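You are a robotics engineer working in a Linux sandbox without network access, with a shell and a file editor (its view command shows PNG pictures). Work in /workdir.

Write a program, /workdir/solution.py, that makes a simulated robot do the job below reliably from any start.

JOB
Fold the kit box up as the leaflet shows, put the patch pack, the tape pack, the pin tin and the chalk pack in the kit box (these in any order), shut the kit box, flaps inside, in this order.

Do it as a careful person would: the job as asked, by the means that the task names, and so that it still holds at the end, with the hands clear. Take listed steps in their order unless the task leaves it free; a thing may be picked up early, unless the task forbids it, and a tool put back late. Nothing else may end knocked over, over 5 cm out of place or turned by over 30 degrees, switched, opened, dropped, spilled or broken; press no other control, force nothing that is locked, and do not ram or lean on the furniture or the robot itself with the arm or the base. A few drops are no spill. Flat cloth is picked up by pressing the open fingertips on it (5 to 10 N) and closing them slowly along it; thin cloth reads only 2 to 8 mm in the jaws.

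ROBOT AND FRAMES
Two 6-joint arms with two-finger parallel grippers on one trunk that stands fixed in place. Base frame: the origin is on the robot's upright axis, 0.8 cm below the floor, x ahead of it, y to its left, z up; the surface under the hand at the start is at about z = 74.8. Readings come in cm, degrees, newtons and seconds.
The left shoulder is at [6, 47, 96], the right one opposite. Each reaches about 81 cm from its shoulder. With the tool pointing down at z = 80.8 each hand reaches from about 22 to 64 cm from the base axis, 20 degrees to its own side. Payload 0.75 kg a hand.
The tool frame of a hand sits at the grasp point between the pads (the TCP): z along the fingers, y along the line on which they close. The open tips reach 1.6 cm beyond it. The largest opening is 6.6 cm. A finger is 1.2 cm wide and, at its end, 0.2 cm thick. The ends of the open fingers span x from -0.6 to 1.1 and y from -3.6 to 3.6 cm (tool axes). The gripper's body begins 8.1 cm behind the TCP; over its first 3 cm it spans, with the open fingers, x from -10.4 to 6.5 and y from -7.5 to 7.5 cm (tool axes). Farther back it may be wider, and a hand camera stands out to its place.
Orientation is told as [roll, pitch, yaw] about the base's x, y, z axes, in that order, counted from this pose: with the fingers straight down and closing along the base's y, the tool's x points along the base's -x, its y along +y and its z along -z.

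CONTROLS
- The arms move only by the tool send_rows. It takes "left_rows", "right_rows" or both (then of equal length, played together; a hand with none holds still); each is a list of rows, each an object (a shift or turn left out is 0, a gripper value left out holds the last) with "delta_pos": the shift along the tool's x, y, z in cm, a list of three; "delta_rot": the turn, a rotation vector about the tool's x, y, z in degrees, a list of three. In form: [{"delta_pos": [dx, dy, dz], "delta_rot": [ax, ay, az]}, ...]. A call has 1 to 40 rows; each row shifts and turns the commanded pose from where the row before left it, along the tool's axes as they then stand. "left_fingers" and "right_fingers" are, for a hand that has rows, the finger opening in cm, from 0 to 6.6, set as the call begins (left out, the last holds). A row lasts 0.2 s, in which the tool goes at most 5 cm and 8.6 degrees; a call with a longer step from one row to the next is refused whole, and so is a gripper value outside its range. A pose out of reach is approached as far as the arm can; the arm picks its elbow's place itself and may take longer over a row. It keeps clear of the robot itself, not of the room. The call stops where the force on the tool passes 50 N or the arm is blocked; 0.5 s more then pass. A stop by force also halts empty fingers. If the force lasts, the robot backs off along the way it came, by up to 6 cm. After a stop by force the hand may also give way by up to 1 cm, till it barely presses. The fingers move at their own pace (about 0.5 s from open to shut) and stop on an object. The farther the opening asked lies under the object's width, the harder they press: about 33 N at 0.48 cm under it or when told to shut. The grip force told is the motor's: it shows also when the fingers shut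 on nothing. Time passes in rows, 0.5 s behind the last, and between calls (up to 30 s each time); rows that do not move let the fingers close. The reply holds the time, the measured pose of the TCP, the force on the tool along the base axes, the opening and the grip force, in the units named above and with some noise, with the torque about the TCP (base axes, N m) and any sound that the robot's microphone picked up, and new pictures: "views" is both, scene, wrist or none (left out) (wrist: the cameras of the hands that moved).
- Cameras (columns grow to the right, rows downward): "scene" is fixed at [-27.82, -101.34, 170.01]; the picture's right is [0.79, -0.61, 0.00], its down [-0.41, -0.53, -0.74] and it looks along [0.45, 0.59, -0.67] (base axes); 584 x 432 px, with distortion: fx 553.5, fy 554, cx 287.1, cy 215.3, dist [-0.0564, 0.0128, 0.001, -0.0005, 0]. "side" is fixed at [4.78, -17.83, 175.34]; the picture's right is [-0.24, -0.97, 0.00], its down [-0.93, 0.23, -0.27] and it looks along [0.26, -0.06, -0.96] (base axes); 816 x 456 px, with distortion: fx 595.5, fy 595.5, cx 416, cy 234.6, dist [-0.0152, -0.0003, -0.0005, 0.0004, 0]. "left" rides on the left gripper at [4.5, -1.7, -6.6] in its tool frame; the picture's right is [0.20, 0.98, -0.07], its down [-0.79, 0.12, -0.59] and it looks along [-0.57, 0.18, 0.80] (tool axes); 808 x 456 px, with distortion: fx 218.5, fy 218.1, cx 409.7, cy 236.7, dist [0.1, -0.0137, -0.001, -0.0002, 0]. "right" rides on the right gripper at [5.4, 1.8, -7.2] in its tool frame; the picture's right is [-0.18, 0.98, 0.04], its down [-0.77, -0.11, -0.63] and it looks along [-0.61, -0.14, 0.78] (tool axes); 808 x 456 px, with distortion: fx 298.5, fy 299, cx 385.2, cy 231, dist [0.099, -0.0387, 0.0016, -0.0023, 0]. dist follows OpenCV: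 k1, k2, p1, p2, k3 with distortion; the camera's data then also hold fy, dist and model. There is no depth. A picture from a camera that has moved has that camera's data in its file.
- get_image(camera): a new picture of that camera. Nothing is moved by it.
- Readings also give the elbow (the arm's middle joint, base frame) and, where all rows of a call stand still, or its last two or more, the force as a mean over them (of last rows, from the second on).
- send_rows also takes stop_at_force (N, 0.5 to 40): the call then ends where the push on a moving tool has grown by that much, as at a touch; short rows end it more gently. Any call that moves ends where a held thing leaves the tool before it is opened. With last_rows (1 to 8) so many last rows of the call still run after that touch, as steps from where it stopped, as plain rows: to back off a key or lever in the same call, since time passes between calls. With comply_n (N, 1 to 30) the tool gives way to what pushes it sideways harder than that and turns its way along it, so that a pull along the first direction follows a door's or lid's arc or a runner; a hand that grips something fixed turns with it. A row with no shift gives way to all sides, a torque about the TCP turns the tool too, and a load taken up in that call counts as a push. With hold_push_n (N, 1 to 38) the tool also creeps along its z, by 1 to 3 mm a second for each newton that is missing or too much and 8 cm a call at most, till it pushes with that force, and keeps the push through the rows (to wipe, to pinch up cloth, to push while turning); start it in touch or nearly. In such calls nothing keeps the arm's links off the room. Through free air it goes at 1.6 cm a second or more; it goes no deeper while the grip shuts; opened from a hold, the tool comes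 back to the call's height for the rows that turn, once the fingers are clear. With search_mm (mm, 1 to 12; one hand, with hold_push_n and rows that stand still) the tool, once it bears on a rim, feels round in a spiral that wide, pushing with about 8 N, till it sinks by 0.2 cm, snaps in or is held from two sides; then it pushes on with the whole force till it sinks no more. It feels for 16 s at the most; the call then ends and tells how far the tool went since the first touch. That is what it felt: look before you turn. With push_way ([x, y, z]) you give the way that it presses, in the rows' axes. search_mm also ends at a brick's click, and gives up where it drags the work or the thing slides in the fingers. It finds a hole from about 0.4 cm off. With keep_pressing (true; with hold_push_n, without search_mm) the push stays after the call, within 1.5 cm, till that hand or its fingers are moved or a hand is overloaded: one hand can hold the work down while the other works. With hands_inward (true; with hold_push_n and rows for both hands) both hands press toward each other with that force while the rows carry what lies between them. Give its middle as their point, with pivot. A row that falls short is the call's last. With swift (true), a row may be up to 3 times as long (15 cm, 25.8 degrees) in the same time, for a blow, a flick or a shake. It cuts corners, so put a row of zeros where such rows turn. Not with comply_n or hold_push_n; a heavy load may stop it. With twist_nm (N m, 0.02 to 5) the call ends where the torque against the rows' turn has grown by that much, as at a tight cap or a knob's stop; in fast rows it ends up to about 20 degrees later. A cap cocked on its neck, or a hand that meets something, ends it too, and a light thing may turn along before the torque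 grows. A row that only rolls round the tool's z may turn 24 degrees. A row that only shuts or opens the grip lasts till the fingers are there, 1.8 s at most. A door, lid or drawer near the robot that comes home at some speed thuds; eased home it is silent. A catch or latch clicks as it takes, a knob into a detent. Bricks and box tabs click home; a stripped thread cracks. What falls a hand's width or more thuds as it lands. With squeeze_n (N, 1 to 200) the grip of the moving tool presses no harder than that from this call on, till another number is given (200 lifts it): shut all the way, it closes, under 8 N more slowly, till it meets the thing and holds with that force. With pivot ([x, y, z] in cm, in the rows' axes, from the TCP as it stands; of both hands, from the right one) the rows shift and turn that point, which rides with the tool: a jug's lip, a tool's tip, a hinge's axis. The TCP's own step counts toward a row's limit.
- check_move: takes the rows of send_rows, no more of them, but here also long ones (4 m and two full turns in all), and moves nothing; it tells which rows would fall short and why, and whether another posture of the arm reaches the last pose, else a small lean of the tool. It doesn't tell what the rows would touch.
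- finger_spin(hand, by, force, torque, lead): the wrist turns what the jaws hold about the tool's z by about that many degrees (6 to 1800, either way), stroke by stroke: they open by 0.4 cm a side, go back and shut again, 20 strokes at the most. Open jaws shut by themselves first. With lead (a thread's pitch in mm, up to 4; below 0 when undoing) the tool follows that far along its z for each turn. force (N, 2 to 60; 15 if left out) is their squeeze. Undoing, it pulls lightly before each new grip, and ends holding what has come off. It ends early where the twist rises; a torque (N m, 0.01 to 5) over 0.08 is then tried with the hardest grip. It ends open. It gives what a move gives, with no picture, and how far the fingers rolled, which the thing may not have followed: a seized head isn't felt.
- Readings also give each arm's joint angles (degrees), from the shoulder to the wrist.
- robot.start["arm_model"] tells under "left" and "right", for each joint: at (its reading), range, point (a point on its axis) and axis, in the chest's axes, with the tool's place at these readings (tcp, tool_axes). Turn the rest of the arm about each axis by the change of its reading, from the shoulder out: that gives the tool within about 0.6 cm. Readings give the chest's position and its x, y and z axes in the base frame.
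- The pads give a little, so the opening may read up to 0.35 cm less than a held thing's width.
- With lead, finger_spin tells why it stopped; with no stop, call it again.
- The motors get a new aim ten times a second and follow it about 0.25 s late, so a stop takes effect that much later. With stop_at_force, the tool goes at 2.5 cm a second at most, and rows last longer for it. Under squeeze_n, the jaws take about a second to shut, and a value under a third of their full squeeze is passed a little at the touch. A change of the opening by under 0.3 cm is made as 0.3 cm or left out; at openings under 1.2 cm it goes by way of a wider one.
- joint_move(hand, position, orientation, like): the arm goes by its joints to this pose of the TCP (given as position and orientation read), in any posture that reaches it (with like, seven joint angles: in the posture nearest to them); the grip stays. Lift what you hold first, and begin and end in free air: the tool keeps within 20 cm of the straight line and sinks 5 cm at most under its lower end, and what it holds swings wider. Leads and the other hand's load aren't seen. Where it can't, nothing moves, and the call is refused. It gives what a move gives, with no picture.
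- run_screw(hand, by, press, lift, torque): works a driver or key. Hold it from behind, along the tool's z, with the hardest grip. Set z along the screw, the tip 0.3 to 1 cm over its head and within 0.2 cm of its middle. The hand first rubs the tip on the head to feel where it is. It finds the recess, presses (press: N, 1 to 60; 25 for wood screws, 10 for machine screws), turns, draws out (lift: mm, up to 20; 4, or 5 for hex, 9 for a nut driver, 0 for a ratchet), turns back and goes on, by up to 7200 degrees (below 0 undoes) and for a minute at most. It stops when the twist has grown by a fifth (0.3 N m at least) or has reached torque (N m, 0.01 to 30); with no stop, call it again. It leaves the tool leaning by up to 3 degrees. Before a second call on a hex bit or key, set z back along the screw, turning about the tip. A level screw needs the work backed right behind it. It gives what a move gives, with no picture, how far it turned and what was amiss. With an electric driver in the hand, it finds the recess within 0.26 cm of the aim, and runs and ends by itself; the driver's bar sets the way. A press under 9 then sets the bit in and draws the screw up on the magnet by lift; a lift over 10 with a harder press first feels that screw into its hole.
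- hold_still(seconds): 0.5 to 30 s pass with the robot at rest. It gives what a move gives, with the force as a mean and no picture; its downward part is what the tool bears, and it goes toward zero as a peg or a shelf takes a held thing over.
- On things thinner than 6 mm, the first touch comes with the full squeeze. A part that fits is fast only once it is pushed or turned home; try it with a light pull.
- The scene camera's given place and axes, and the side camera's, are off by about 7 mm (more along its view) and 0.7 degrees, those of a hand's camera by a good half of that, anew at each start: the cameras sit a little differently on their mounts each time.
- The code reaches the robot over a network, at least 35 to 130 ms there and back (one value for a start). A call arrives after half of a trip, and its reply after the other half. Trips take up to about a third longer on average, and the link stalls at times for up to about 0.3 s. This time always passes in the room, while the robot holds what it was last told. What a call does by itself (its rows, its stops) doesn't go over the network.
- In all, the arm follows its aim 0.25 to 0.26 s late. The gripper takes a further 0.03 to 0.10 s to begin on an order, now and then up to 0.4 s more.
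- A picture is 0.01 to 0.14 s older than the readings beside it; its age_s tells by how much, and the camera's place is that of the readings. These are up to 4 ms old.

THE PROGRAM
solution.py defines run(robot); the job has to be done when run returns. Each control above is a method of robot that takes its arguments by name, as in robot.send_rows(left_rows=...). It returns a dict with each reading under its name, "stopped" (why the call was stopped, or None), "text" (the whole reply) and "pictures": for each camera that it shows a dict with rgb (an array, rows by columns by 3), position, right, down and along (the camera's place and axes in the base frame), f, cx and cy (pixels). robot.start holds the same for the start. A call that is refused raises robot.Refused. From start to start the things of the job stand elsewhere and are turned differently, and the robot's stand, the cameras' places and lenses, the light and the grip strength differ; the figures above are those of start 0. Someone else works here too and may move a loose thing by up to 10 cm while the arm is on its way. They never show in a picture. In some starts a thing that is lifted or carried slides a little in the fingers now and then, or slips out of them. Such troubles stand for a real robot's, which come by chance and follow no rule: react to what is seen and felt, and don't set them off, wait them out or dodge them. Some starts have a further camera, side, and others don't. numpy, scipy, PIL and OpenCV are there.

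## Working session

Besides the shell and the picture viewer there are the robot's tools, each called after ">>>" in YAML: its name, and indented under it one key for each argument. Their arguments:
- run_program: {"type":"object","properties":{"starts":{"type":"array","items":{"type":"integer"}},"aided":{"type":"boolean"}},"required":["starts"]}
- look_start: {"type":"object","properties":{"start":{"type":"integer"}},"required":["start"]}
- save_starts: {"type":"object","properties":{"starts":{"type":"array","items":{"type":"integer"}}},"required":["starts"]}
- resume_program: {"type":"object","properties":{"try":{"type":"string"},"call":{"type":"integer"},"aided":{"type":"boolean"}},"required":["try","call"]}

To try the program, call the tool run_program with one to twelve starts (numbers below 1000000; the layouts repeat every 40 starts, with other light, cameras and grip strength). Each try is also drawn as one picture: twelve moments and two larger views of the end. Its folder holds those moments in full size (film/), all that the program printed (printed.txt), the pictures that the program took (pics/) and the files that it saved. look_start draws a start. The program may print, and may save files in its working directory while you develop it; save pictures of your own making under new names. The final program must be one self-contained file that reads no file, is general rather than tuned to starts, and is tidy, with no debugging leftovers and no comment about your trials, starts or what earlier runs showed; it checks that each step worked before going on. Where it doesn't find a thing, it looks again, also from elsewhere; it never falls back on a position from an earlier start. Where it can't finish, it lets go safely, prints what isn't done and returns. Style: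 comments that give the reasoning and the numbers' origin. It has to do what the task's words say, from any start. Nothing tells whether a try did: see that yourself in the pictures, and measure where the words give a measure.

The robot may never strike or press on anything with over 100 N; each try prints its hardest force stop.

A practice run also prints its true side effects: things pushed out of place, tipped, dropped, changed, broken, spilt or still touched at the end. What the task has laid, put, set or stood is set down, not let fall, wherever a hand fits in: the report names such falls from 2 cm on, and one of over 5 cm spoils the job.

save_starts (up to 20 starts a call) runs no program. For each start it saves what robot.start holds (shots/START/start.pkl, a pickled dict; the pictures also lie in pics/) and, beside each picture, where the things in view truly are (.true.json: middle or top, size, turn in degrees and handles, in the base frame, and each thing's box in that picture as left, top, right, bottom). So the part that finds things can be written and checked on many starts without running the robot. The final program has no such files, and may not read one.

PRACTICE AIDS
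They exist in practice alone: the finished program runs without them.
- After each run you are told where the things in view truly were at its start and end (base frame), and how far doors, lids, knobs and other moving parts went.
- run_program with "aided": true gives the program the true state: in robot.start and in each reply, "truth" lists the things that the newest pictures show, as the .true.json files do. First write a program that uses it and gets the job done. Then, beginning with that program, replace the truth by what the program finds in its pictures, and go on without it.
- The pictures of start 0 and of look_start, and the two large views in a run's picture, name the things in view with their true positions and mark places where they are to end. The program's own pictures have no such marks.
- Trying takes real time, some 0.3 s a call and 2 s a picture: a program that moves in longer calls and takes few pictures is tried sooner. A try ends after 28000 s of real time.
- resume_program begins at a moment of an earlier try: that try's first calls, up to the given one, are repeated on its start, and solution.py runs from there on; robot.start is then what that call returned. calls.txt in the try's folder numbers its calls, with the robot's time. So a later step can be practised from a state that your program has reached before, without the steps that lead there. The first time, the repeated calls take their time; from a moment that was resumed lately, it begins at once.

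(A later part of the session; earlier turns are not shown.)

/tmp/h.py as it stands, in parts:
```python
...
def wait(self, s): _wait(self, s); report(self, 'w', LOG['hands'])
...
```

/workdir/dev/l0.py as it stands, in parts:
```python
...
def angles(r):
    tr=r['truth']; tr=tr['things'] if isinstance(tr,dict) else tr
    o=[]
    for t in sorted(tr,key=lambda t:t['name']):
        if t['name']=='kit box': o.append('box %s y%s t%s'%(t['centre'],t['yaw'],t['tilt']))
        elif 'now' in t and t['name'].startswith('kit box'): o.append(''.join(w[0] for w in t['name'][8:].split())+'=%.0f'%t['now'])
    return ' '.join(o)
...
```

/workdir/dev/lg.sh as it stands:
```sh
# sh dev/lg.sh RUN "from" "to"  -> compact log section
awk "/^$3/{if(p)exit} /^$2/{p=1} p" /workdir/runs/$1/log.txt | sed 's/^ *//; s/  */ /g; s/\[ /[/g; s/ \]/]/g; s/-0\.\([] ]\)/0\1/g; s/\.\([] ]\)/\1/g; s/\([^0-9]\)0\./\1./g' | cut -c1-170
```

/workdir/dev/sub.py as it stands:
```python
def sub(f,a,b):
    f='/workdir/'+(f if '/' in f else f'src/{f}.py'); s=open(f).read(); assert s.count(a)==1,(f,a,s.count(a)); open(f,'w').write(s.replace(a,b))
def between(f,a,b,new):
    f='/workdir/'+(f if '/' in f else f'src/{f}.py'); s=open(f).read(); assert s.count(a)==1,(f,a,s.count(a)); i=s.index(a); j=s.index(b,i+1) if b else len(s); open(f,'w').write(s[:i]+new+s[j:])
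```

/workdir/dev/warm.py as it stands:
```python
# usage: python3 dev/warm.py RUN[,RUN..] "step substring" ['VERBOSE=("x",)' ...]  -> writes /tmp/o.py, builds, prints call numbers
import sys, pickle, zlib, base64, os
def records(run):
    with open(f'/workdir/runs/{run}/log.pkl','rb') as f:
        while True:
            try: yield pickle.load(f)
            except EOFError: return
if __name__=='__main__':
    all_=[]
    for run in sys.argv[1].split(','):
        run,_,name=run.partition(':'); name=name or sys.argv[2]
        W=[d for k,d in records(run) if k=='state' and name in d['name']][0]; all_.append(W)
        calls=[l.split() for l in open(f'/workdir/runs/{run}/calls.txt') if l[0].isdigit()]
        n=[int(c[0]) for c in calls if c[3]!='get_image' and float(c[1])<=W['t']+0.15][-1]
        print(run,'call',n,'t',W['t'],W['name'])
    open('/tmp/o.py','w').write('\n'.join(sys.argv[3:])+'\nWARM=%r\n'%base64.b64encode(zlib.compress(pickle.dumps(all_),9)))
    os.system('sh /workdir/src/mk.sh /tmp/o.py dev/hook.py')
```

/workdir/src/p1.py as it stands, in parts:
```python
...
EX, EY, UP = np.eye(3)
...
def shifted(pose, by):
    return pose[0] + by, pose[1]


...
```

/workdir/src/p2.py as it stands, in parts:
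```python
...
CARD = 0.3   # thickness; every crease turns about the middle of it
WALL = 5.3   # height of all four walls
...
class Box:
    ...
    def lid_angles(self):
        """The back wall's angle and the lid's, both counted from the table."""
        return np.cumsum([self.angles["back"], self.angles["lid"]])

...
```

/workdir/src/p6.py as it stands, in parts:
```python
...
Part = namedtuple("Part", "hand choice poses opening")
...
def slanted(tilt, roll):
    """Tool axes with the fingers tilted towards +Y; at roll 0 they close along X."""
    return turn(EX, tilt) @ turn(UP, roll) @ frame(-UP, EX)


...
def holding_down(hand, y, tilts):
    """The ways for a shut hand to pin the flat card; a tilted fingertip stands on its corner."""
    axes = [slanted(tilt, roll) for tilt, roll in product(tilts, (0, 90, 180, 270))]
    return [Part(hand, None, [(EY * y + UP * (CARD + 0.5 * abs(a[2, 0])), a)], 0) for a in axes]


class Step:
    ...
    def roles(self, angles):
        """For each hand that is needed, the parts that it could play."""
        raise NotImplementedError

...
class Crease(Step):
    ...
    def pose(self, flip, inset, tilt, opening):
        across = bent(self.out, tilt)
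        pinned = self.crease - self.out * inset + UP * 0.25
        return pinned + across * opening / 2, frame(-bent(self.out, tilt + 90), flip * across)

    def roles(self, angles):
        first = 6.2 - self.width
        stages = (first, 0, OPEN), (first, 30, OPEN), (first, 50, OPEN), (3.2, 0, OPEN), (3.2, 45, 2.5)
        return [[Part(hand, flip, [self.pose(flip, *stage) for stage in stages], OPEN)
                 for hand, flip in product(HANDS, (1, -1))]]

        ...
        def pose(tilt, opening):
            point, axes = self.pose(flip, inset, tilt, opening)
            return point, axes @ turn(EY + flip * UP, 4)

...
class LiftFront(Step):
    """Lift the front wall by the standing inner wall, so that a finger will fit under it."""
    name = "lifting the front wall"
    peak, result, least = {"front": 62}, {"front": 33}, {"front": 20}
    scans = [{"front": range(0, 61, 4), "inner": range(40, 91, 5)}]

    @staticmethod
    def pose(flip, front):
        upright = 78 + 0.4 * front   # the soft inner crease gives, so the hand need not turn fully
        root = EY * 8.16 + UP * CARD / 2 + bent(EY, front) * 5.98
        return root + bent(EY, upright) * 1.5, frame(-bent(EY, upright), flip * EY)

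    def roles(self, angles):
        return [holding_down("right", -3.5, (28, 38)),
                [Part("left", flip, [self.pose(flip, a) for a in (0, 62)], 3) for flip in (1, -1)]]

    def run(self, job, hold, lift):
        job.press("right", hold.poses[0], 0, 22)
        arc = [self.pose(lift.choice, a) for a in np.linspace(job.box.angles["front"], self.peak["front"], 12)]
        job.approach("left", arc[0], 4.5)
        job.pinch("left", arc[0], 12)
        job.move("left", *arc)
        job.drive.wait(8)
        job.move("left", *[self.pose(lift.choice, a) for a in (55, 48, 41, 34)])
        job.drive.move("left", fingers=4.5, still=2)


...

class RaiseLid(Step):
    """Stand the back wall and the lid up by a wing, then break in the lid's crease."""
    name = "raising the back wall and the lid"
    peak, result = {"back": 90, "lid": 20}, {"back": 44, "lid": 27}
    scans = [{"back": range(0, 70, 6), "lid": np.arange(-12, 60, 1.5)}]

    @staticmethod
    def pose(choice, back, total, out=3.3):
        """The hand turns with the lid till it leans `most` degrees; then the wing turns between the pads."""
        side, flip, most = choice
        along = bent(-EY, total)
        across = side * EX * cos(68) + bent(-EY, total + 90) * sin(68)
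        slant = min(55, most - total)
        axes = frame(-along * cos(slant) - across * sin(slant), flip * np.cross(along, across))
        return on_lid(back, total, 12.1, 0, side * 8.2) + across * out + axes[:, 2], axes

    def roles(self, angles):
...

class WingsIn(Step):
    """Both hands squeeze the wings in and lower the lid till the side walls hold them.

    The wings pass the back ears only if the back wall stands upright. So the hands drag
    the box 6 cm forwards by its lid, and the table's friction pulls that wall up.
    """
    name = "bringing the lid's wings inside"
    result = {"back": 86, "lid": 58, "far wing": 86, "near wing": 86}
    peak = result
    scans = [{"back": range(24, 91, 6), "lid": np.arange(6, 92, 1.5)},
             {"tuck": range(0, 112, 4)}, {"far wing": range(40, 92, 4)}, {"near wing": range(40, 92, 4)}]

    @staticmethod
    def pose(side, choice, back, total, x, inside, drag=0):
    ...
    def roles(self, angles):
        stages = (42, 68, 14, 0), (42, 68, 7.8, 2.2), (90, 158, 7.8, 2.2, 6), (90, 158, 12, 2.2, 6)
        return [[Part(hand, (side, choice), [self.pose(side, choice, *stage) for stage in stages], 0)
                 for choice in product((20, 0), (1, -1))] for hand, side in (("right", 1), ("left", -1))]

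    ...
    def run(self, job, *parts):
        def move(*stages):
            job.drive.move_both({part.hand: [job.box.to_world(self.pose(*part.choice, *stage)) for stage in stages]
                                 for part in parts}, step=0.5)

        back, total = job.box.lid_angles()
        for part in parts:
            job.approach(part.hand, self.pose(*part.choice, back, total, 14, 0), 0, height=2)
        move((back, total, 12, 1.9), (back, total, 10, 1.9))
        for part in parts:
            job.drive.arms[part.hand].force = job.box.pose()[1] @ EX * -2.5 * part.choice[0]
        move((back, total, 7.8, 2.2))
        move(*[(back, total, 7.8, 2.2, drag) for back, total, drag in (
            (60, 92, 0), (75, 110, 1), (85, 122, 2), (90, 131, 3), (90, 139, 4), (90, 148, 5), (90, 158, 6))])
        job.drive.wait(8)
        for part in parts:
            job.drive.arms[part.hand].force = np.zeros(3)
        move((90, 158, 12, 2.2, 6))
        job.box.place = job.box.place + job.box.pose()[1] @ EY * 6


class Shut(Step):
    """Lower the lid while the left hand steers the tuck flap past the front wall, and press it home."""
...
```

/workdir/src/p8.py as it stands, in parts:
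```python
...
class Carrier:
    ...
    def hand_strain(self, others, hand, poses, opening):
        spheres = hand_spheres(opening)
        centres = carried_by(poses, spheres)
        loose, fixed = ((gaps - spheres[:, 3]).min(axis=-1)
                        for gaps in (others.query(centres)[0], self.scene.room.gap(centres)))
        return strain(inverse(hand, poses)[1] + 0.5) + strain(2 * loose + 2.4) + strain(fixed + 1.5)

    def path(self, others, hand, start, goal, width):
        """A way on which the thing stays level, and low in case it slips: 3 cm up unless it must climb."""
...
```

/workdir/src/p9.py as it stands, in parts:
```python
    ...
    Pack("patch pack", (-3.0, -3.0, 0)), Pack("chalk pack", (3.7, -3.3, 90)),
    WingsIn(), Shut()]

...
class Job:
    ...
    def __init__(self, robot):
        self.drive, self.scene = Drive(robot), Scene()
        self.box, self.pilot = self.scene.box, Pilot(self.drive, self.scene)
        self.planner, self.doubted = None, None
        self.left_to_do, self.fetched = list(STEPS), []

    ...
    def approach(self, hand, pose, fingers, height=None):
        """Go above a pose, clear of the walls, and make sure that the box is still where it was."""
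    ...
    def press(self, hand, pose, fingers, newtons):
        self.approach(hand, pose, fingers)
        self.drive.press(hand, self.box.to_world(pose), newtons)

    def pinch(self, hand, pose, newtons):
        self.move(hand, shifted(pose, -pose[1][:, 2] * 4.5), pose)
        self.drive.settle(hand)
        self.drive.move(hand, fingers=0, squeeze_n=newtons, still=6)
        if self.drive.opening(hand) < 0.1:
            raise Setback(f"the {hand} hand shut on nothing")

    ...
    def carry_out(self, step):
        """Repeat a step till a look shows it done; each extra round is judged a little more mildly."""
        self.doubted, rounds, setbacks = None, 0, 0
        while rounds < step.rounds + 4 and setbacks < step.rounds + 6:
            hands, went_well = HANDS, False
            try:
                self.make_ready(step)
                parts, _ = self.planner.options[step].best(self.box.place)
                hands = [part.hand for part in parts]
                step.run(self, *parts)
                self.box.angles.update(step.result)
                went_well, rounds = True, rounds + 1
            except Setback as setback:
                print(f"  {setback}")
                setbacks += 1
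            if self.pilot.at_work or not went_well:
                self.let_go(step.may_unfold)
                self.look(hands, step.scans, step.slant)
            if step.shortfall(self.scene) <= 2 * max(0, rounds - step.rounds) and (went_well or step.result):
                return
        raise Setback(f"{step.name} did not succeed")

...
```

```bash
cd /workdir && cat dev/sm.sh; for r in 070_start136 070_start156 070_start152; do echo == $r; sh dev/sm.sh $r "raising" "putting" | cut -c1-260 | head -8;  sh dev/sm.sh $r "bringing" "shutting" | cut -c1-260 | head -12; done
```

```text
# sh dev/sm.sh RUN ["from" ["to"]] -> log without the moves
sh /workdir/dev/lg.sh $1 "${2:- *[a-z]}" "${3:-zzz}" | grep -v -E '^[mw] [lr] \[' | sed 's/np.float64//g; s/array//g; s/folding up the //; s/turning in the //; s/ |$//; s/ | $//' | cut -c1-150
== 070_start136
raising the back wall and the lid
[2428] look .63 [37.9 3.7 15] d[.1 .1 0] ba=46(46) li=23(23)
packing the tape pack
find ('tape pack',) {'within': 12} True ('ta', ([53.5, 16.3]), 113, 7.9, 4.0, 'd', ([0 , -.1]))
[2474] look .60 [37.8 4.1 15] d[-.1 .4 0]
find ('tape pack',) {'within': 4} True ('ta', ([33.8, 6]), 15, 8.2, 3.8, 'd', ([-.7, .3]))
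packing the pin tin
find ('pin tin',) {'within': 12} True ('pi', ([31.9, 19.5]), 45, 4.9, 4.9, 'd', ([-.1, .5]))
bringing the lid's wings inside
moving the box to [34.0, -6.0, -37.5]
[2664] look .57 [33.9 -5.8 -38.4] d[-.1 .2 -.9]
[2721] look .72 [36.7 -1.8 -36.6] d[-.9 -.6 1.8] ba=49(44?) li=23(28) tu=104(103) fw=62(62) nw=66(63)
moving the box to [34.0, -6.0, -37.5]
[2764] look .63 [33.9 -6 -37.6] d[-.1 0 -.1]
[2828] look .73 [36.2 -1.7 -39.2] d[-1.4 -.5 -1.6] ba=48(42) li=24(29) tu=104(103) fw=63(62) nw=66(63)
moving the box to [34.0, -6.0, -37.5]
[2868] look .61 [33.8 -6.1 -37.9] d[-.2 -.1 -.4]
[2932] look .72 [36.1 -1.7 -40.5] d[-1.3 -.3 -2.6] ba=48(42) li=25(30) tu=104(103) fw=63(62) nw=66(63)
moving the box to [34.0, -6.0, -37.5]
[2973] look .60 [34 -6 -37.6] d[0 0 -.1]
== 070_start156
raising the back wall and the lid
[2008] look .70 [29.9 -.8 -1.2] d[-.2 .1 -.5] ba=43(43) li=31(31)
packing the tape pack
find ('tape pack',) {'within': 12} True ('ta', ([33.7, 26.6]), 88, 8.5, 4.2, 'd', ([.1, -.1]))
[2054] look .51 [30.1 -.1 -2.3] d[.2 .6 -1.1]
find ('tape pack',) {'within': 4} True ('ta', ([27.1, 2.5]), 178, 8.3, 3.7, 'd', ([-.2, .3]))
packing the pin tin
find ('pin tin',) {'within': 12} True ('pi', ([43.8, 30.8]), 90, 4.6, 4.6, 'd', ([-.2, -.2]))
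bringing the lid's wings inside
moving the box to [34.0, -6.0, -37.5]
[2245] look .65 [34.1 -5.8 -38] d[.1 .2 -.5]
[2315] look .12 [39.3 1 -26.8] d[1.6 2.1 11.2] ba=83(3) li=85(24) tu=104(103) fw=68(61) nw=75(63)
[2332] look .18 [39.6 2.6 -51.9] d[1.9 3.7 -13.9] ba=86(3) li=72(24) tu=108(103) fw=69(61) nw=65(63)
[2332] look6 .30 [41.7 3.2 -35.8] d[3.9 4.3 2.2] ba=89(3) li=29(24) tu=80(103) fw=88(61) nw=48(63)
[2332] look13 .08 [33.8 5.3 -14.3] d[-4 6.4 23.7] ba=85(3) li=60(24) tu=32(103) fw=40(61) nw=40(63)
[2376] look6 .21 [41.4 5 -49.5] d[3.6 6.1 -11.6] ba=88(3) li=92(24) tu=19(103) fw=80(61) nw=81(63)
[2376] look13 .22 [41.3 5 -49.6] d[3.6 6.1 -11.6] ba=88(3) li=91(24) tu=19(103) fw=79(61) nw=85(63)
[2376] look20 .22 [41.8 6.5 32.9] d[4.1 7.6 70.9] ba=88(3) li=78(24) tu=83(103) fw=87(61) nw=57(63)
Stopped: the box is not to be made out in the pictures Not done: bringing the lid's wings inside; shutting the lid.
sim 2417 real 2295
== 070_start152
raising the back wall and the lid
moving the box to [38.0, 2.0, 15.0]
[1916] look .64 [38.1 2.1 14.3] d[.1 .1 -.7]
[1996] look .62 [38 2 14.3] d[-.1 -.1 0] ba=39(44) li=27(20)
packing the tape pack
find ('tape pack',) {'within': 12} True ('ta', ([50.3, 24.1]), 113, 7.5, 3.8, 'd', ([., 0]))
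[2047] look .62 [38 2.6 14.7] d[0 .7 .3]
find ('tape pack',) {'within': 4} True ('ta', ([34.6, 4.5]), 14, 7.6, 3.7, 'd', ([0 , .4]))
bringing the lid's wings inside
moving the box to [36.0, -6.0, -37.5]
[2262] look .58 [36.6 -5.3 -35.4] d[.6 .7 2.1]
[2326] look .72 [39.4 -1.4 -34.4] d[-.6 -1 1] ba=89(40?) li=57(56) tu=103(103) fw=80(87) nw=88(88)
```

```bash
cd /workdir && for r in 070_start136 070_start142 070_start156 070_start152 070_start138; do echo == $r; sh dev/lg.sh $r "bringing" "shutting" | grep -E "^[mw] r .* l |look.*ba=" | cut -c1-200 | head -6; done
```

```text
== 070_start136
m r [10.2 -14 14.4] e[.2 -.1 -.1] F[3 4 -2] w.00/4 t-22.4 l [-10.2 -14.1 14.5] e[-.2 -.1 -.1] F[-4 5 0] w.00/0 t-27.4 
m r [8.1 -13.7 14.6] e[.3 0 0] F[6 3 -2] w.00/4 t-22.5 l [-8 -13.8 14.5] e[-.2 -.1 -.1] F[-8 5 0] w.00/0 t-27.4 fw=96 nw=99
m r [8.2 8.3 7.4] e[.4 -.1 0] F[1 -5 2] w.00/4 t-22.8 l [-7.9 8.4 7.2] e[-.1 0 -.2] F[-2 0 3] w.00/0 t-27.4 li=54 fw=93 nw=94
w r [8.2 8.3 7.4] e[.4 -.1 0] F[1 -5 1] w.00/4 t-22.9 l [-7.9 8.4 7.2] e[-.1 0 -.2] F[-2 0 3] w.00/0 t-27.5 
m r [11.9 8.3 7.2] e[-.1 -.1 -.1] F[-2 -6 1] w.00/4 t-22.5 l [-12.1 8.5 7.2] e[-.1 .1 -.1] F[4 -1 -2] w.00/0 t-27.7 fw=62
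[2721] look .72 [36.7 -1.8 -36.6] d[-.9 -.6 1.8] ba=49(44?) li=23(28) tu=104(103) fw=62(62) nw=66(63) |
== 070_start142
m r [10.2 -14.9 14] e[.2 -.1 0] F[4 3 -2] w.00/0 t-22.6 l [-10.3 -14.9 13.9] e[-.3 -.1 -.1] F[-5 5 1] w.00/17 t-27.4 
m r [8.2 -14.7 14.1] e[.4 -.1 0] F[6 3 -1] w.00/0 t-22.2 l [-8.1 -14.8 13.9] e[-.3 -.2 -.2] F[-8 5 0] w.00/17 t-27.4 fw=98 nw=99
m r [8.1 8.3 7.3] e[.3 -.1 -.1] F[0 -7 0] w.00/0 t-22.8 l [-7.9 8.2 7.2] e[-.1 -.2 -.1] F[-2 -2 2] w.00/18 t-27.4 li=54 fw=92
w r [8.1 8.3 7.2] e[.3 -.1 -.1] F[1 -6 0] w.00/0 t-22.8 l [-7.9 8.3 7.2] e[-.1 -.1 -.1] F[-2 0 2] w.00/18 t-27.4 
m r [11.8 8.4 7.2] e[-.2 0 -.1] F[-2 -6 1] w.00/0 t-22.7 l [-12 8.7 7.2] e[0 .3 -.1] F[4 -2 -2] w.00/18 t-27.7 fw=63 nw=64
[2425] look .71 [38.2 -2.8 -35] d[-1.5 -1.4 2] ba=47(41?) li=24(27) tu=84(79) fw=63(63) nw=84(64) |
== 070_start156
m r [10.2 -13.6 14.3] e[.2 -.1 0] F[3 4 -2] w.00/26 t-22.8 l [-10.1 -13.5 14.2] e[-.1 .1 -.1] F[-4 4 0] w.00/0 t-27.7 
m r [8.1 -13.4 14.4] e[.3 -.1 0] F[4 3 0] w.00/26 t-22.4 l [-8.1 -13.4 14.2] e[-.3 -.1 -.1] F[-8 5 0] w.00/0 t-27.4 fw=95 nw=94
m r [8.2 8.5 7.4] e[.4 .1 .1] F[1 -5 1] w.00/26 t-22.6 l [-7.9 8.3 7.1] e[-.1 -.1 -.2] F[-3 0 1] w.00/0 t-27.2 ba=1 li=24 nw=97
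w r [8.2 8.5 7.4] e[.4 .1 .1] F[2 -6 1] w.00/25 t-22.6 l [-7.9 8.4 7.1] e[-.1 0 -.2] F[-3 0 1] w.00/0 t-27.2 
m r [11.9 8.4 7.3] e[-.1 0 -.1] F[-2 -6 0] w.00/25 t-22.7 l [-12 8.5 7.3] e[0 .1 0] F[3 -2 -2] w.00/0 t-27.5 fw=61 nw=63
[2315] look .12 [39.3 1 -26.8] d[1.6 2.1 11.2] ba=83(3) li=85(24) tu=104(103) fw=68(61) nw=75(63) |
== 070_start152
m r [10.2 -15.8 13.8] e[.2 -.1 .1] F[3 3 -2] w.05/0 t-22.5 l [-10.2 -15.7 13.5] e[-.2 0 -.2] F[-5 6 0] w.00/19 t-27.4 fw=64
m r [8.3 -15.5 13.9] e[.5 -.1 0] F[6 3 -2] w.00/0 t-22.4 l [-8 -15.5 13.6] e[-.2 0 -.2] F[-9 7 0] w.00/19 t-27.3 fw=97 nw=98
m r [8.5 8.2 7.4] e[.7 -.2 0] F[1 -8 1] w.00/0 t-22.7 l [-8 8.1 7.3] e[-.2 -.3 0] F[-4 -1 2] w.00/19 t-27.5 li=57 fw=94 nw=93
w r [8.5 8.2 7.3] e[.7 -.2 0] F[1 -8 1] w.00/0 t-22.6 l [-8 8.1 7.3] e[-.2 -.3 0] F[-2 -1 3] w.00/19 t-27.5 
m r [11.9 8.4 7.1] e[-.1 0 -.2] F[-3 -8 1] w.05/0 t-22.7 l [-12 8.5 7.4] e[0 .1 .1] F[5 -2 -2] w.00/19 t-27.8 fw=87 nw=88
[2326] look .72 [39.4 -1.4 -34.4] d[-.6 -1 1] ba=89(40?) li=57(56) tu=103(103) fw=80(87) nw=88(88) |
== 070_start138
m r [10 -13.8 14.4] e[0 -.1 -.1] F[2 4 -2] w.00/17 t-22.4 l [-10.2 -13.7 14.3] e[-.2 0 -.2] F[-5 5 0] w.00/5 t-27.6 
m r [8.1 -13.5 14.5] e[.3 0 -.1] F[6 3 -3] w.00/16 t-22.4 l [-8.1 -13.6 14.4] e[-.3 -.1 -.2] F[-8 6 0] w.00/5 t-27.3 ba=43 fw=96 nw=98
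m r [8.2 8.3 7.2] e[.4 -.1 -.2] F[3 -6 2] w.00/17 t-23.0 l [-8 8.2 7.3] e[-.2 -.2 -.1] F[-3 0 2] w.00/5 t-27.6 li=57 nw=95
w r [8.2 8.3 7.2] e[.4 -.1 -.2] F[2 -6 1] w.00/17 t-23.0 l [-8 8.3 7.2] e[-.2 -.1 -.1] F[-2 0 2] w.00/5 t-27.6 
m r [11.8 8.3 7.2] e[-.2 -.1 -.1] F[-3 -7 0] w.00/17 t-22.5 l [-12 8.5 7.3] e[0 .1 -.1] F[4 -2 -3] w.00/5 t-27.5 fw=87 nw=88
[2678] look .37 [36.2 -2.5 -39.9] d[-1.2 -1.3 -2.9] ba=89(43?) li=57(29) tu=93(101) fw=88(63) nw=68(63) |
```

```bash
cd /workdir && cat dev/pk.py; grep -n "get_image" runs/070_start136/calls.txt | awk '{print}' | grep -E " 2(6[6-9]|7[01])[0-9]\." | head -20
```

```text
# peek pictures (side/scene) between two sim times: python3 dev/pk.py RUN t0 t1 [cols] [every]
import sys,glob,json,os,numpy as np
from PIL import Image,ImageDraw
sys.path.insert(0,'/workdir/dev')
from warm import records
run,t0,t1=sys.argv[1],float(sys.argv[2]),float(sys.argv[3]); cols=int((sys.argv[4:] or [3])[0]); ev=int((sys.argv[5:] or [1])[0])
calls=[l.split() for l in open(f'/workdir/runs/{run}/calls.txt') if l[0].isdigit()]
T=[float(c[1]) for c in calls if c[3]=='get_image']
F=sorted([f for f in glob.glob(f'/workdir/runs/{run}/pics/*_s*.png')],key=lambda f:int(os.path.basename(f).split('_')[0]))
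n=min(len(T),len(F)); P=[(t,f) for t,f in zip(T[-n:],F[-n:]) if t0<=t<=t1][::ev]
c=[d['box'] for k,d in records(run) if k=='state' and d['t']<=t1][-1]; c=np.array([*c['place'][:2],c['table']+6])
for k,d in records(run):
    if k in('look','near') and d['t']<=t0+10: c[:2]=d['before'][0][:2]
W=400; M=Image.new('RGB',(W*cols,W*-(-len(P)//cols)))
for i,(t,f) in enumerate(P):
    J=json.load(open(f[:-3]+'json')); v=c-J['position']; z=v@J['along']; u=J['cx']+J['f']*(v@J['right'])/z; w=J['cy']+J['f']*(v@J['down'])/z; r=J['f']*22/z
    im=Image.open(f).convert('RGB').crop((int(u-r),int(w-r),int(u+r),int(w+r))).resize((W,W),Image.LANCZOS); ImageDraw.Draw(im).text((3,3),str(t),fill=(255,255,0)); M.paste(im,(i%cols*W,i//cols*W))
M.save('/workdir/pics/m.png'); print(len(T),len(F),[t for t,f in P])
1254:1254 2664.7 s get_image
```

```bash
cd /workdir && sed -n 1250,1290p runs/070_start136/calls.txt | cut -c1-90 | awk '{printf "%s | ", $0} END {print ""}'; ls runs/070_start136/pics | tail -3;  ls runs/070_start136/pics | wc -l
```

```text
1250 2654.0 s send_rows | 1251 2662.4 s send_rows | 1252 2663.4 s joint_move | 1253 2664.3 s send_rows | 1254 2664.7 s get_image | 1255 2668.7 s send_rows | 1256 2669.7 s joint_move | 1257 2670.7 s send_rows | 1258 2678.6 s send_rows | 1259 2679.6 s joint_move | 1260 2680.6 s send_rows | 1261 2683.7 s send_rows | 1262 2685.5 s send_rows | 1263 2694.4 s send_rows | 1264 2697.4 s send_rows | 1265 2706.2 s hold_still | 1266 2708.8 s send_rows | 1267 2710.6 s send_rows | 1268 2712.4 s send_rows | 1269 2715.1 s send_rows | 1270 2716.2 s joint_move | 1271 2717.2 s send_rows | 1272 2719.7 s send_rows | 1273 2720.7 s joint_move | 1274 2721.6 s send_rows | 1275 2722.1 s get_image | 1276 2734.7 s send_rows | 1277 2740.1 s send_rows | 1278 2741.1 s joint_move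 | 1279 2742.0 s send_rows | 1280 2743.5 s send_rows | 1281 2745.7 s send_rows | 1282 2748.3 s send_rows | 1283 2749.9 s send_rows | 1284 2751.8 s send_rows | 1285 2754.1 s send_rows | 1286 2755.1 s joint_move | 1287 2756.1 s send_rows | 1288 2762.1 s send_rows | 1289 2763.1 s joint_move | 1290 2764.1 s send_rows | 
994_side.png
999_right.json
999_right.png
526
```

```bash
cd /workdir; cat src/p8.py
```

```text
# ---------------------------------------------------------------- carrying the things

SQUEEZE = 9   # holds the heaviest pack many times over and leaves no mark on it

Transfer = namedtuple("Transfer", "hand pick width path target strain")


def grasps(name, thing):
    """Grips (hand, its pose in the thing's axes, those axes, width, dislike).

    Tilting the hand along the pads adds up to 15 cm of reach. If that is not enough
    it leans a further 12 degrees away from its shoulder, which the pads can take up.
    """
    length, width = SIZES[name]
    for hand, spin, roll in product(HANDS, (0, 30, 60) if name == "pin tin" else (0,), (0, 180, 90, 270)):
        along, across = (width, length) if roll % 180 else (length, width)
        bearing = bearing_from(hand, thing.middle) - thing.heading - spin
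        for tilt, lean in product((0, 15, -15, 30, -30, 42, -42), (0, 12)) if across < 6 else ():
            level = turn(UP, roll) @ turn(EY, tilt) @ POINTING_DOWN
            nearer_end = -level[:, 2] * (1, 1, 0) * 0.2 * along * (abs(tilt) > 40 and name != "pin tin")
            grip = (UP * (1.1 + 0.03 * lean) + level[:, 2] * 0.7 + nearer_end,
                    turn([sin(bearing), -cos(bearing), 0], lean) @ level)
            yield hand, grip, turn(UP, thing.heading + spin), across, 4 * (1 - cos(tilt)) + lean


def before_pick(pick):
    """From here the thing shows between the open fingers."""
    return shifted(pick, UP * 2 - pick[1][:, 2] * 7)


class Carrier:
    """Plans and makes the move of one thing to the best of some targets (x, y, heading)."""

    def __init__(self, job, name, targets, level, dislike):
        self.job, self.scene, self.name = job, job.scene, name
        self.targets, self.level, self.dislike = targets, level, dislike

    def hand_strain(self, others, hand, poses, opening):
        spheres = hand_spheres(opening)
        centres = carried_by(poses, spheres)
        loose, fixed = ((gaps - spheres[:, 3]).min(axis=-1)
                        for gaps in (others.query(centres)[0], self.scene.room.gap(centres)))
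        return strain(inverse(hand, poses)[1] + 0.5) + strain(2 * loose + 2.4) + strain(fixed + 1.5)

    def path(self, others, hand, start, goal, width):
        """A way on which the thing stays level, and low in case it slips: 3 cm up unless it must climb."""
        held = (self.scene.things[self.name].cloud() - start[0]) @ start[1]
        spheres = np.vstack([hand_spheres(width), np.column_stack([held, np.full(len(held), 1.3)])])
        heights = np.array([3.2, 7.2, 11, 16, 22])
        swing = Rotation.from_matrix(goal[1] @ start[1].T).as_rotvec()[2]
        for way_round in (swing, swing - np.copysign(2 * np.pi, swing)):
            share = np.linspace(0, 1, 3 + int(max(norm(goal[0] - start[0]) / 1.5, abs(way_round) * 8)))
            points = start[0] + np.outer(share, goal[0] - start[0])
            axes = about(2, way_round * share) @ start[1]
            centres = carried_by((points, axes), spheres) + UP * heights[:, None, None, None]
            gaps = np.minimum(others.query(centres)[0], self.scene.room.gap(centres)) - spheres[:, 3]
            lowest = np.minimum(gaps.min(axis=-1), 0).argmax(axis=0)
            points += np.outer(ndimage.maximum_filter1d(heights[lowest], 5), UP)
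            q, room = inverse(hand, (points, axes))
            if room.min() > -0.3 and np.abs(np.diff(q, axis=0)).max() < 0.6:
                return list(zip(points, axes)) + [goal]
        return None

    def plan(self):
        others, picks, pairs = self.scene.card_and_things(without=self.name), [], []
        thing = self.scene.things[self.name]
        for hand, grip, lying, width, dislike in grasps(self.name, thing):
            pick = thing.middle + lying @ grip[0], lying @ grip[1]
            detour = min(norm(inverse(hand, pick)[0] - self.job.drive.arms[hand].q), 0.6)
            cost = max(self.hand_strain(others, hand, pose, min(width + 2, OPEN)) for pose in (pick, before_pick(pick)))
            picks.append((cost + dislike + 4 * detour, hand, pick, grip, width))
        origins, turns = place_pose(self.targets, self.level)
        for cost, hand, pick, grip, width in sorted(picks, key=lambda p: p[0])[:16]:
            goals = origins + turns @ grip[0], turns @ grip[1]
            costs = cost + self.dislike + self.hand_strain(others, hand, goals, width + 0.6)
            pairs += [Transfer(hand, pick, width, (goals[0][i], goals[1][i]), self.targets[i], costs[i])
                      for i in np.argsort(costs)[:2]]
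        for pair in sorted(pairs, key=lambda p: p.strain):
            path = self.path(others, pair.hand, pair.pick, pair.path, pair.width)
            if path:
                return pair._replace(path=path)
        raise Setback(f"no way was found to carry the {self.name}")

    def close_in(self):
        """Look from right before the thing till it lies where it was last seen."""
        for _ in range(4):
            plan, before = self.plan(), self.scene.things[self.name]
            self.job.pilot.make_room(plan.hand)
            view = self.job.pilot.view_from(plan.hand, before_pick(plan.pick))
            if not self.scene.find([view], self.name, within=12):
                self.job.look_for(self.name)
            if norm(self.scene.things[self.name].middle - before.middle) < 1.5:
                break
        return self.plan()

    def run(self):
        drive, (hand, pick, width, path, target, _) = self.job.drive, self.close_in()
        self.job.pilot.make_room(hand)
        self.job.pilot.travel(hand, before_pick(pick), min(width + 2, OPEN))
        self.job.pilot.at_work.add(hand)
        drive.move(hand, shifted(pick, UP * 2.6))
        drive.settle(hand)
        drive.move(hand, pick, step=0.5)
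        if drive.at(hand)[0][2] > pick[0][2] + 0.7:
            raise Setback(f"a finger came down on the {self.name}")
        drive.move(hand, fingers=0, squeeze_n=SQUEEZE, still=5)
        if abs(drive.opening(hand) - width) > 0.9:
            raise Setback(f"the {self.name} is not properly between the fingers")
        try:
            self.carry(hand, path, width)
        except Setback:
            self.turn_back(hand, [pick, *path[:-1]], width)
            raise
        drive.move(hand, fingers=drive.opening(hand) + 0.8, still=3)
        self.scene.things[self.name] = Thing(np.append(target[:2], self.level), target[2], *SIZES[self.name])

    def carry(self, hand, path, width):
        drive = self.job.drive
        drive.move(hand, *path[:-1], step=2, views="wrist")
        self.job.check_place(View(drive, hand))
        drive.move(hand, shifted(path[-1], UP * 2.8))
        drive.settle(hand)
        drive.move(hand, path[-1], step=0.5)
        if drive.opening(hand) < width - 1.5:
            raise Setback(f"the {self.name} slipped out")
        if drive.at(hand)[0][2] > path[-1][0][2] + 1:
            raise Setback(f"the {self.name} came down on something")

    def turn_back(self, hand, path, width):
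        """Return the thing to where it lay; if it has slipped out, note where to look for it."""
        drive = self.job.drive
        drive.wait(1)
        here = drive.at(hand)[0]
        if drive.opening(hand) < width - 1.5:
            fallen = np.append(here[:2], self.scene.box.table)
            self.scene.things[self.name] = self.scene.things[self.name]._replace(middle=fallen)
        else:
            nearest = np.argmin([norm(point - here) for point, _ in path])
            drive.move(hand, *path[nearest::-1], step=1)


def reach_down(hand, points):
    return inverse(hand, (points, POINTING_DOWN))[1]


def set_aside(job, name, ground_now, ground_later):
    """Put a thing off the ground that is needed, where the left hand can take it from straight above.

    Ground that is needed later will do as a stage, at the price of another move.
    """
    scene, thing = job.scene, job.scene.things[name]
    spots = map_grid(2, scene.box.table).reshape(-1, 3)
    gaps = scene.room.inside(spots), scene.room.gap(spots + UP), scene.card_and_things(without=name).query(spots)[0]
    now, later = (strain(2 * (cKDTree(ground).query(spots)[0] - thing.radius - BERTH))
                  for ground in (ground_now, ground_later))
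    dislike = (sum(strain(1.5 * (gap - thing.radius)) for gap in gaps) + now + np.minimum(later, 8)
               + strain(reach_down("left", spots) + 1) + norm(spots - thing.middle) / 10)
    best = np.unique([np.argsort(dislike + strain(reach_down(hand, spots) + 4))[:90] for hand in HANDS])
    targets = np.array([(*spots[i, :2], heading) for i in best for heading in range(0, 360, 30)])
    Carrier(job, name, targets, scene.box.table, np.repeat(dislike[best], 12)).run()


class Pack(Step):
    """Set a thing down in its quarter of the box, or as near to that as there is room."""
    rounds = 2
    # The floor that is left when 1 cm is kept free for the wings and 2 cm for the tuck flap's swing.
    LOW, HIGH = np.array([-7.4, -6.6]), np.array([7.4, 5.4])

    def __init__(self, thing, slot):
        self.name, self.thing, self.slot = f"packing the {thing}", thing, np.array(slot)

    def roles(self, angles):
        return [[Part("left", None, [(np.append(self.slot[:2], 1), slanted(-8, roll))], 4) for roll in (90, 180, 270)]]

    def overhang(self, points):
        return np.maximum(self.LOW - points[..., :2], points[..., :2] - self.HIGH).max(axis=(-1, -2))

    def shortfall(self, scene):
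        return 99 * (self.thing not in scene.packed)

    def run(self, job, _):
        if self.thing not in job.scene.things:
            job.look_for(self.thing)
        box, offsets = job.box, np.arange(-9, 9.1, 0.75)
        slots = self.slot + np.array(list(product(offsets, offsets, (0, 90, 180, 270))))
        outlines = carried_by(place_pose(slots, CARD), Thing(np.zeros(3), 0, *SIZES[self.thing]).cloud())
        fits = self.overhang(outlines) < 0
        slots, outlines = slots[fits], outlines[fits]
        gaps = job.scene.card_and_things(without=self.thing).query(carried_by(box.pose(), outlines[:, 1::2]))[0]
        crosswise = np.abs(sin(slots[:, 2] - self.slot[2])) * np.subtract(*SIZES[self.thing])
        dislike = 3 * norm((slots - self.slot)[:, :2]) + 3 * crosswise + 60 * np.maximum(0, 0.9 - gaps.min(axis=1))
        targets = np.column_stack([carried_by(box.pose(), slots)[:, :2], slots[:, 2] + box.place[2]])
        Carrier(job, self.thing, targets, box.table + CARD, dislike).run()
        job.let_go()
        job.scene.find(job.look(["left"]), self.thing, within=4)
        thing = job.scene.things[self.thing]
        thing = thing._replace(middle=box.to_box(thing.middle), heading=thing.heading - box.place[2])
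        if self.overhang(thing.cloud()) < 1:
            del job.scene.things[self.thing]
            job.scene.packed[self.thing] = thing
```

```bash
cd /workdir && cat src/p7.py; sh dev/lg.sh 070_start142 "packing the patch" "packing the chalk" | cut -c1-150
```

```text
# ---------------------------------------------------------------- where to do each step

PLACES = np.array(list(product(range(26, 52, 2), range(-36, 16, 2), np.arange(-52.5, 46, 7.5))))
MOVE_STRAIN, THING_STRAIN = 4, 1.5   # moving the box is as bad as a margin of 1 cm; a thing less so
BERTH = 2                            # kept between the things and the card or a finger at work


def strain(margin):
    """The cost of having so many cm to spare: none from 3 up, steep below 0."""
    return np.maximum(0, 3 - margin) ** 2 + 30 * np.maximum(0, -margin)


def part_spheres(part, count=None):
    spheres = hand_spheres(part.opening)[:count]
    return np.vstack([carried_by(pose, spheres) for pose in part.poses]), np.tile(spheres[:, 3], len(part.poses))


class Options:
    """The ways of doing something to the box, and how well they go at any places of it."""

    def __init__(self, room, roles, angles, peak):
        self.room, self.roles = room, roles
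        before, after = card_cloud(angles), card_cloud({**angles, **peak})
        moved = norm(after - before) > 0.1
        swept = np.vstack([before, after[moved]])
        self.card = swept[np.unique(np.round(swept / 2.5), axis=0, return_index=True)[1]]
        spine = [on_panel(angles, name, EY * y) for name, y in (("front", 11), ("lid", -24))]
        self.resting = np.array([(x, y, 0) for x, y in product((-5, 5), (-5, 5))] + [p for p in spine if p[2] < 1])
        fingers = [part_spheres(part)[0] for role in roles for part in role]
        self.footprint = np.array([point for point in np.vstack([swept] + fingers) if point[2] < 4.5]) * (1, 1, 0)
        still, anywhere = cKDTree(before[~moved]), cKDTree(swept)

        def own_strain(part):
            centres, radii = part_spheres(part, len(BODY))
            card = still if len(part.poses) > 1 else anywhere
            return strain((np.minimum(card.query(centres)[0] + 1.5, centres[:, 2] + 2) - radii).min())

        self.own = [[own_strain(part) + 0.01 * rank for rank, part in enumerate(role)] for role in roles]
        self.ways = list(product(*roles))
        self.crowding = [strain(spheres_gap(*map(part_spheres, way)) + 1.5) if len(way) > 1 else 0
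                         for way in self.ways]

    def part_strain(self, part, box):
        points, axes = map(np.array, zip(*part.poses))
        tips, (centres, radii) = carried_by(box, points), part_spheres(part)
        q, reach = inverse(part.hand, (tips, box[1][:, None] @ axes))
        rolls_over = (np.abs(np.diff(q[..., 5])) > np.pi).any(axis=1)   # through the wrist's end stop
        reach = reach.min(axis=1) - 20 * rolls_over
        clear = (self.room.gap(carried_by(box, centres)) - radii).min(axis=1)
        backed = np.where(points[:, 2] < 0.8, self.room.inside(tips), 9).min(axis=1)
        return strain(reach) + strain(clear + 1) + strain(backed)

    def strains(self, places):
        """One row for each way, one column for each place."""
        box = place_pose(places, self.room.table)
        card = (strain(self.room.gap(carried_by(box, self.card)).min(axis=1) + 2)
                + strain(self.room.inside(carried_by(box, self.resting)).min(axis=1)))
        parts = [[own + self.part_strain(part, box) for part, own in zip(role, owns)]
                 for role, owns in zip(self.roles, self.own)]
        return np.array([card + crowding + sum(way) for way, crowding in zip(product(*parts), self.crowding)])

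    def best(self, places):
        """The way that does best at the worst of some places, and its strain."""
        strains = self.strains(np.atleast_2d(places)).max(axis=1)
        return self.ways[strains.argmin()], strains.min()

    def covers(self, places, thing):
        """For each place, whether the card or a finger would come too near the thing."""
        origins, axes = place_pose(places, thing.middle[2])
        distances = cKDTree(self.footprint).query(np.einsum("ni,nij->nj", thing.middle - origins, axes))[0]
        return distances < thing.radius + BERTH


def box_grips(angles):
    """To move the box, pinch a wall; while none stands, press both fingertips on the floor."""
    walls = [(out * at + bent(out, angles[name]) * 3.3, bent(out, angles[name]), out)
             for name, out, at in (("far side", EX, 8.65), ("near side", -EX, 8.65), ("front", EY, 7.82))
             if angles[name] > 68]
    if not walls:
        return [Part(hand, "press", [(EY * y + UP * CARD, slanted(tilt, roll))], OPEN)
                for hand, y, tilt, roll in product(HANDS, (0, -5), (0, 25, -25), (0, 180))]
    return [Part(hand, "pinch", [(point, frame(-up, flip * out) @ turn(EY, lean))], 3)
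            for lean, (point, up, out), hand, flip in product((0, 25, -25), walls, HANDS, (1, -1))]


def drifted(places, cm):
    return places + place_pose(places, 0)[1] @ EY * cm


class Planner:
    """Chooses the box's place for each step: both hands reach only a small part of the table."""

    def __init__(self, scene, steps):
        self.scene, self.options = scene, {}
        angles = scene.box.angles
        for step in steps:
            self.options[step] = Options(scene.room, step.roles(angles), angles, step.peak)
            angles = {**angles, **step.result}
        self.on_grid = {step: self.options[step].strains(drifted(PLACES, step.drift)).min(axis=0) for step in steps}

    def moving(self):
        return Options(self.scene.room, [box_grips(self.scene.box.angles)], self.scene.box.angles, {})

    def move_strains(self, goals):
        """Pressed on the table, the blank follows a turn of only about 1.5 degrees for each cm."""
        here, moving = self.scene.box.place, self.moving()
        strains = moving.strains(np.linspace(here, goals, 5).reshape(-1, 3)).reshape(-1, 5, len(goals))
        too_sharp = np.maximum(0, np.abs(goals - here)[:, 2] - 1.5 * norm((goals - here)[:, :2]) - 3)
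        return strains.max(axis=1).min(axis=0) / 2 + (MOVE_STRAIN + too_sharp) * (moving.ways[0][0].choice == "press")

    def places(self, steps):
        """The cheapest row of places for the steps that are left, found from the last one back."""
        here = self.scene.box.place
        places = np.vstack([here, PLACES])
        tables, ahead = [], 0
        for step in steps[::-1]:
            options, unmoved = self.options[step], here if step is steps[0] else drifted(here, step.drift)
            staying = np.append(options.best(unmoved)[1], self.on_grid[step]) + ahead
            in_the_way = sum(options.covers(places, thing) for thing in self.scene.things.values())
            going = staying + MOVE_STRAIN + THING_STRAIN * in_the_way + 0.05 * norm((places - here) * (1, 1, 0.3))
            if step.drift:
                going += np.inf
            elif step is steps[0]:
                likely = np.argsort(going)
                going[likely[:150]] += self.move_strains(places[likely[:150]])
                going[likely[150:]] = np.inf
            ahead = np.minimum(staying, going.min())
            tables.insert(0, (staying, going))
        chosen = [0]
        for staying, going in tables:
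            chosen.append(going.argmin() if going.min() < staying[chosen[-1]] else chosen[-1])
        return places[chosen[1:]]

    def needed_ground(self, steps, places):
        """Points of the table that the box or a finger will pass over."""
        points = []
        for step, start, goal in zip(steps, [self.scene.box.place, *places], places):
            lane = np.linspace(goal, start, 2 + int(norm(goal - start) / 6))
            points.append(carried_by(place_pose(lane, self.scene.box.table), self.options[step].footprint[::2]))
        return np.vstack([part.reshape(-1, 3) for part in points])


packing the patch pack
find ('patch pack',) {'within': 12} True ('pa', array([38 , 40.8]), 30, 5.6, 5.4, 'd', array([0 , -.2]))
m l [10.8 36.1 2.9] e[0 0 -.1] F[0 0 3] w6.59/0 t.0 
m l [10.8 36 .3] e[0 0 -.1] F[1 0 2] w6.59/0 t-.1 
m l [10.7 36.1 .2] e[-.1 0 -.2] F[1 0 2] w5.30/7 t-.1 
m l [-3 -2.8 11.6] e[0 .2 -.1] F[-3 8 -1] w5.30/7 t.3 
m l [-3 -2.9 3.5] e[0 .1 0] F[0 -1 1] w5.30/8 t.2 ba=41
m l [-3 -2.9 .4] e[0 .1 -.3] F[0 1 1] w5.30/8 t.1 
m l [-3.1 -2.9 .3] e[-.1 .1 -.4] F[0 0 0] w6.10/0 t.2 
m l [-3 -3.1 9.1] e[0 -.1 .1] F[0 -3 -2] w6.10/0 t.0 
[2259] look .49 [37.4 2.9 16.4] d[0 -.3 .7] | tu=79
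find ('patch pack',) {'within': 4} True ('pa', array([35.2, -.6]), 106, 5.9, 5.6, 'd', array([-.1, -.1]))
```

```bash
cd /workdir && cat > /tmp/e.py <<'EOF'
import sys; sys.path.insert(0,'dev')
from sub import *
between('p6','class RaiseLid(Step):','    @staticmethod\n    def pose(choice, back, total, out','''class RaiseLid(Step):
    """Stand the back wall and the lid up by a wing; they spring back far enough to pack the box."""
    name = "raising the back wall and the lid"
    peak, result = {"back": 90, "lid": 20}, {"back": 44, "lid": 3}
    scans = [{"back": range(0, 70, 6), "lid": np.arange(-12, 60, 1.5)}]
    swings = ((10, 28), 0.5), ((92, 109), 9), ((47, 53), 0.5)   # back wall's and total angle, seconds there
    holds = holding_down("left", 1.5, (-30, -38))

''')
between('p6','''    def roles(self, angles):
        return [holding_down("left", 1.5''','class WingsIn','''    def roles(self, angles):
        stages = np.linspace((angles["back"], angles["back"] + angles["lid"]), self.swings[-2][0], 3)
        return [self.holds, [Part("right", choice, [self.pose(choice, *stage) for stage in stages], 3)
                             for choice in product((1, -1), (1, -1), (110, 98))]]

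    def shortfall(self, scene):
        return 36 - scene.box.lid_angles()[1]

    def run(self, job, hold, lift):
        job.press("left", hold.poses[0], 0, 16)
        start = job.box.lid_angles()
        job.approach("right", self.pose(lift.choice, *start), 4, height=6)
        job.pinch("right", self.pose(lift.choice, *start), 8)
        for (back, total), seconds in self.swings:
            goal = back, total + 5 * min(job.rounds, 2)
            job.move("right", *[self.pose(lift.choice, *at) for at in np.linspace(start, goal, 8)], step=1)
            job.drive.wait(seconds)
            start = goal
        job.drive.move("right", fingers=3, still=2)
        job.move("right", self.pose(lift.choice, *start, out=8))


class TiltLid(RaiseLid):
    """Break in the lid's crease till the lid stands about upright by itself.

    The next step has no hand free to hold the box, and would only push it along by a lid that leans back.
    """
    name = "bending the lid forwards"
    peak, result = {"back": 52, "lid": 70}, {"back": 46, "lid": 36}
    swings = ((52, 122), 8), ((47, 84), 0.5)
    holds = [Part("left", None, [(np.array([0, 7.6, WALL + CARD + 0.1]), slanted(tilt, roll))], 0)
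             for tilt, roll in product((-15, -28), (0, 180))]

    def shortfall(self, scene):
        return 76 - scene.box.lid_angles()[1]


''')
between('p6','''        back, total = job.box.lid_angles()
        for part in parts:''','        job.box.place = job.box.place + job','''        back, total = job.box.lid_angles()
        lowest = min(158 + 5 * job.rounds, 168)   # if it has sprung back out, the fingers had slid on the wings
        for part in parts:
            job.approach(part.hand, self.pose(*part.choice, back, total, 14, 0), 0, height=2)
        move((back, total, 12, 1.5), (back, total, 10, 1.5))
        for part in parts:
            job.drive.arms[part.hand].force = job.box.pose()[1] @ EX * -5.5 * part.choice[0]
        move((back, total, 7.8, 1.5))
        move(*[(back, total, 7.8, 1.5, drag) for back, total, drag in (
            (60, 100, 0), (72, 114, 1), (84, 125, 2), (90, 133, 3), (90, 141, 4), (90, 149, 5), (90, lowest, 6))])
        job.drive.wait(8)
        for part in parts:
            job.drive.arms[part.hand].force = np.zeros(3)
        move((90, lowest, 12, 1.5, 6))
''')
sub('p6','stages = (42, 68, 14, 0), (42, 68, 7.8, 2.2), (90, 158, 7.8, 2.2, 6), (90, 158, 12, 2.2, 6)','stages = (46, 80, 14, 0), (46, 80, 7.8, 1.5), (90, 158, 7.8, 1.5, 6), (90, 158, 12, 1.5, 6)')
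sub('p6','''    the box 6 cm forwards by its lid, and the table's friction pulls that wall up.
''','''    the box 6 cm forwards by its lid, and the table's friction pulls that wall up. They
    squeeze 1.5 cm from the creases, where the wings push back hard enough not to slip.
''')
sub('p9','    WingsIn(), Shut()]','    TiltLid(), WingsIn(), Shut()]')
sub('p9','self.planner, self.doubted = None, None','self.planner, self.doubted, self.rounds = None, None, 0')
sub('p9','self.doubted, rounds, setbacks = None, 0, 0','self.doubted, self.rounds, setbacks = None, 0, 0')
sub('p9','while rounds < step','while self.rounds < step')
sub('p9','went_well, rounds = True, rounds + 1','went_well, self.rounds = True, self.rounds + 1')
sub('p9','max(0, rounds - step.rounds)','max(0, self.rounds - step.rounds)')
sub('p8','''            costs = cost + self.dislike + self.hand_strain(others, hand, goals, width + 0.6)
''','''            leaving = [self.hand_strain(others, hand, shifted(goals, UP * lift), width + 0.6) for lift in (0, 5, 9)]
            costs = cost + self.dislike + np.max(leaving, axis=0)
''')
EOF
python3 /tmp/e.py; cat dev/dry.sh; sh dev/dry.sh 070_start136 070_start156 2>&1 | tail -30 | cut -c1-200
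```

```text
# dry runs on one logged run per layout (or those named)
cd /workdir; R="$@"
[ -z "$R" ] && R=$(python3 - <<'P'
import glob,os
D={}
for p in sorted(glob.glob('/workdir/runs/*/log.txt')):
    r=p.split('/')[-2]; s=open(p).read()
    if r>'050' and 'calibrate' in s: D[int(r.split('start')[1])%40]=r
print(*[D[k] for k in sorted(D)])
P
)
echo $R | tr ' ' '\n' | OMP_NUM_THREADS=1 xargs -P 2 -n 1 python3 dev/dry3.py 2>&1
156 t1447 cpu31 <fasi>pi:L4>42,29 <nesi>M(40,-20,-7) <baea>pa:L3>50,25 M(40,4,-7) <thli>M(30,-2,0) <tapa>L2 <piti>L2 <papa>L2 <chpa>L1 <wiin>M(34,-6,-37) <thli>
136 t1512 cpu34 <baea>pi:L2>32,19 ch:L3>30,27 pa:L6>34,49 M(38,-4,7) <fawi>M(36,-6,-15) <tapa>L1 <piti>M(32,0,-7) L2 <papa>L3 <chpa>L2 <wiin>M(34,-6,-37) <thli>
```

```bash
cd /workdir && cat dev/t10.py | head -30; python3 dev/t10.py 070_start136 2>&1 | tail -9 | cut -c1-250
```

```text
# best places / strains of steps for logged states: python3 dev/t10.py 'glob' "step substr" ...
exec(open('/workdir/dev/off.py').read())
H=open('/workdir/dev/hook.py').read(); exec(H[H.index('def load_scene'):H.index('_carry = ')])
def state(run,name):
    W=[d for k,d in records(run) if k=='state' and name in d['name']]
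    W=W[0] if W else [d for k,d in records(run) if k=='state'][0]
    S=Scene(); load_scene(S,W); return S,W
if __name__=='__main__':
  for run in sorted(os.path.basename(p) for g in sys.argv[1].split(',') for p in glob.glob('/workdir/runs/'+g)):
    try: S,W=state(run,'far side')
    except IndexError: continue
    A=dict(S.box.angles); out=[]
    for st in STEPS:
        if any(x in st.name for x in sys.argv[2:]):
            O=Options(S.room,st.roles(A),A,st.peak); M=O.strains(PLACES); i=M.min(0).argmin(); way=O.ways[M[:,i].argmin()]
            out.append('%s %.1f@%s n%d %s'%(st.name[:5],M.min(),PLACES[i].round().astype(int).tolist(),(M.min(0)<M.min()+4).sum(),[p.choice for p in way if isinstance(p.choice,tuple)] if 'rais' in st.name else ''))
        A={**A,**st.result}
    print(run[-3:],*out)
136
```

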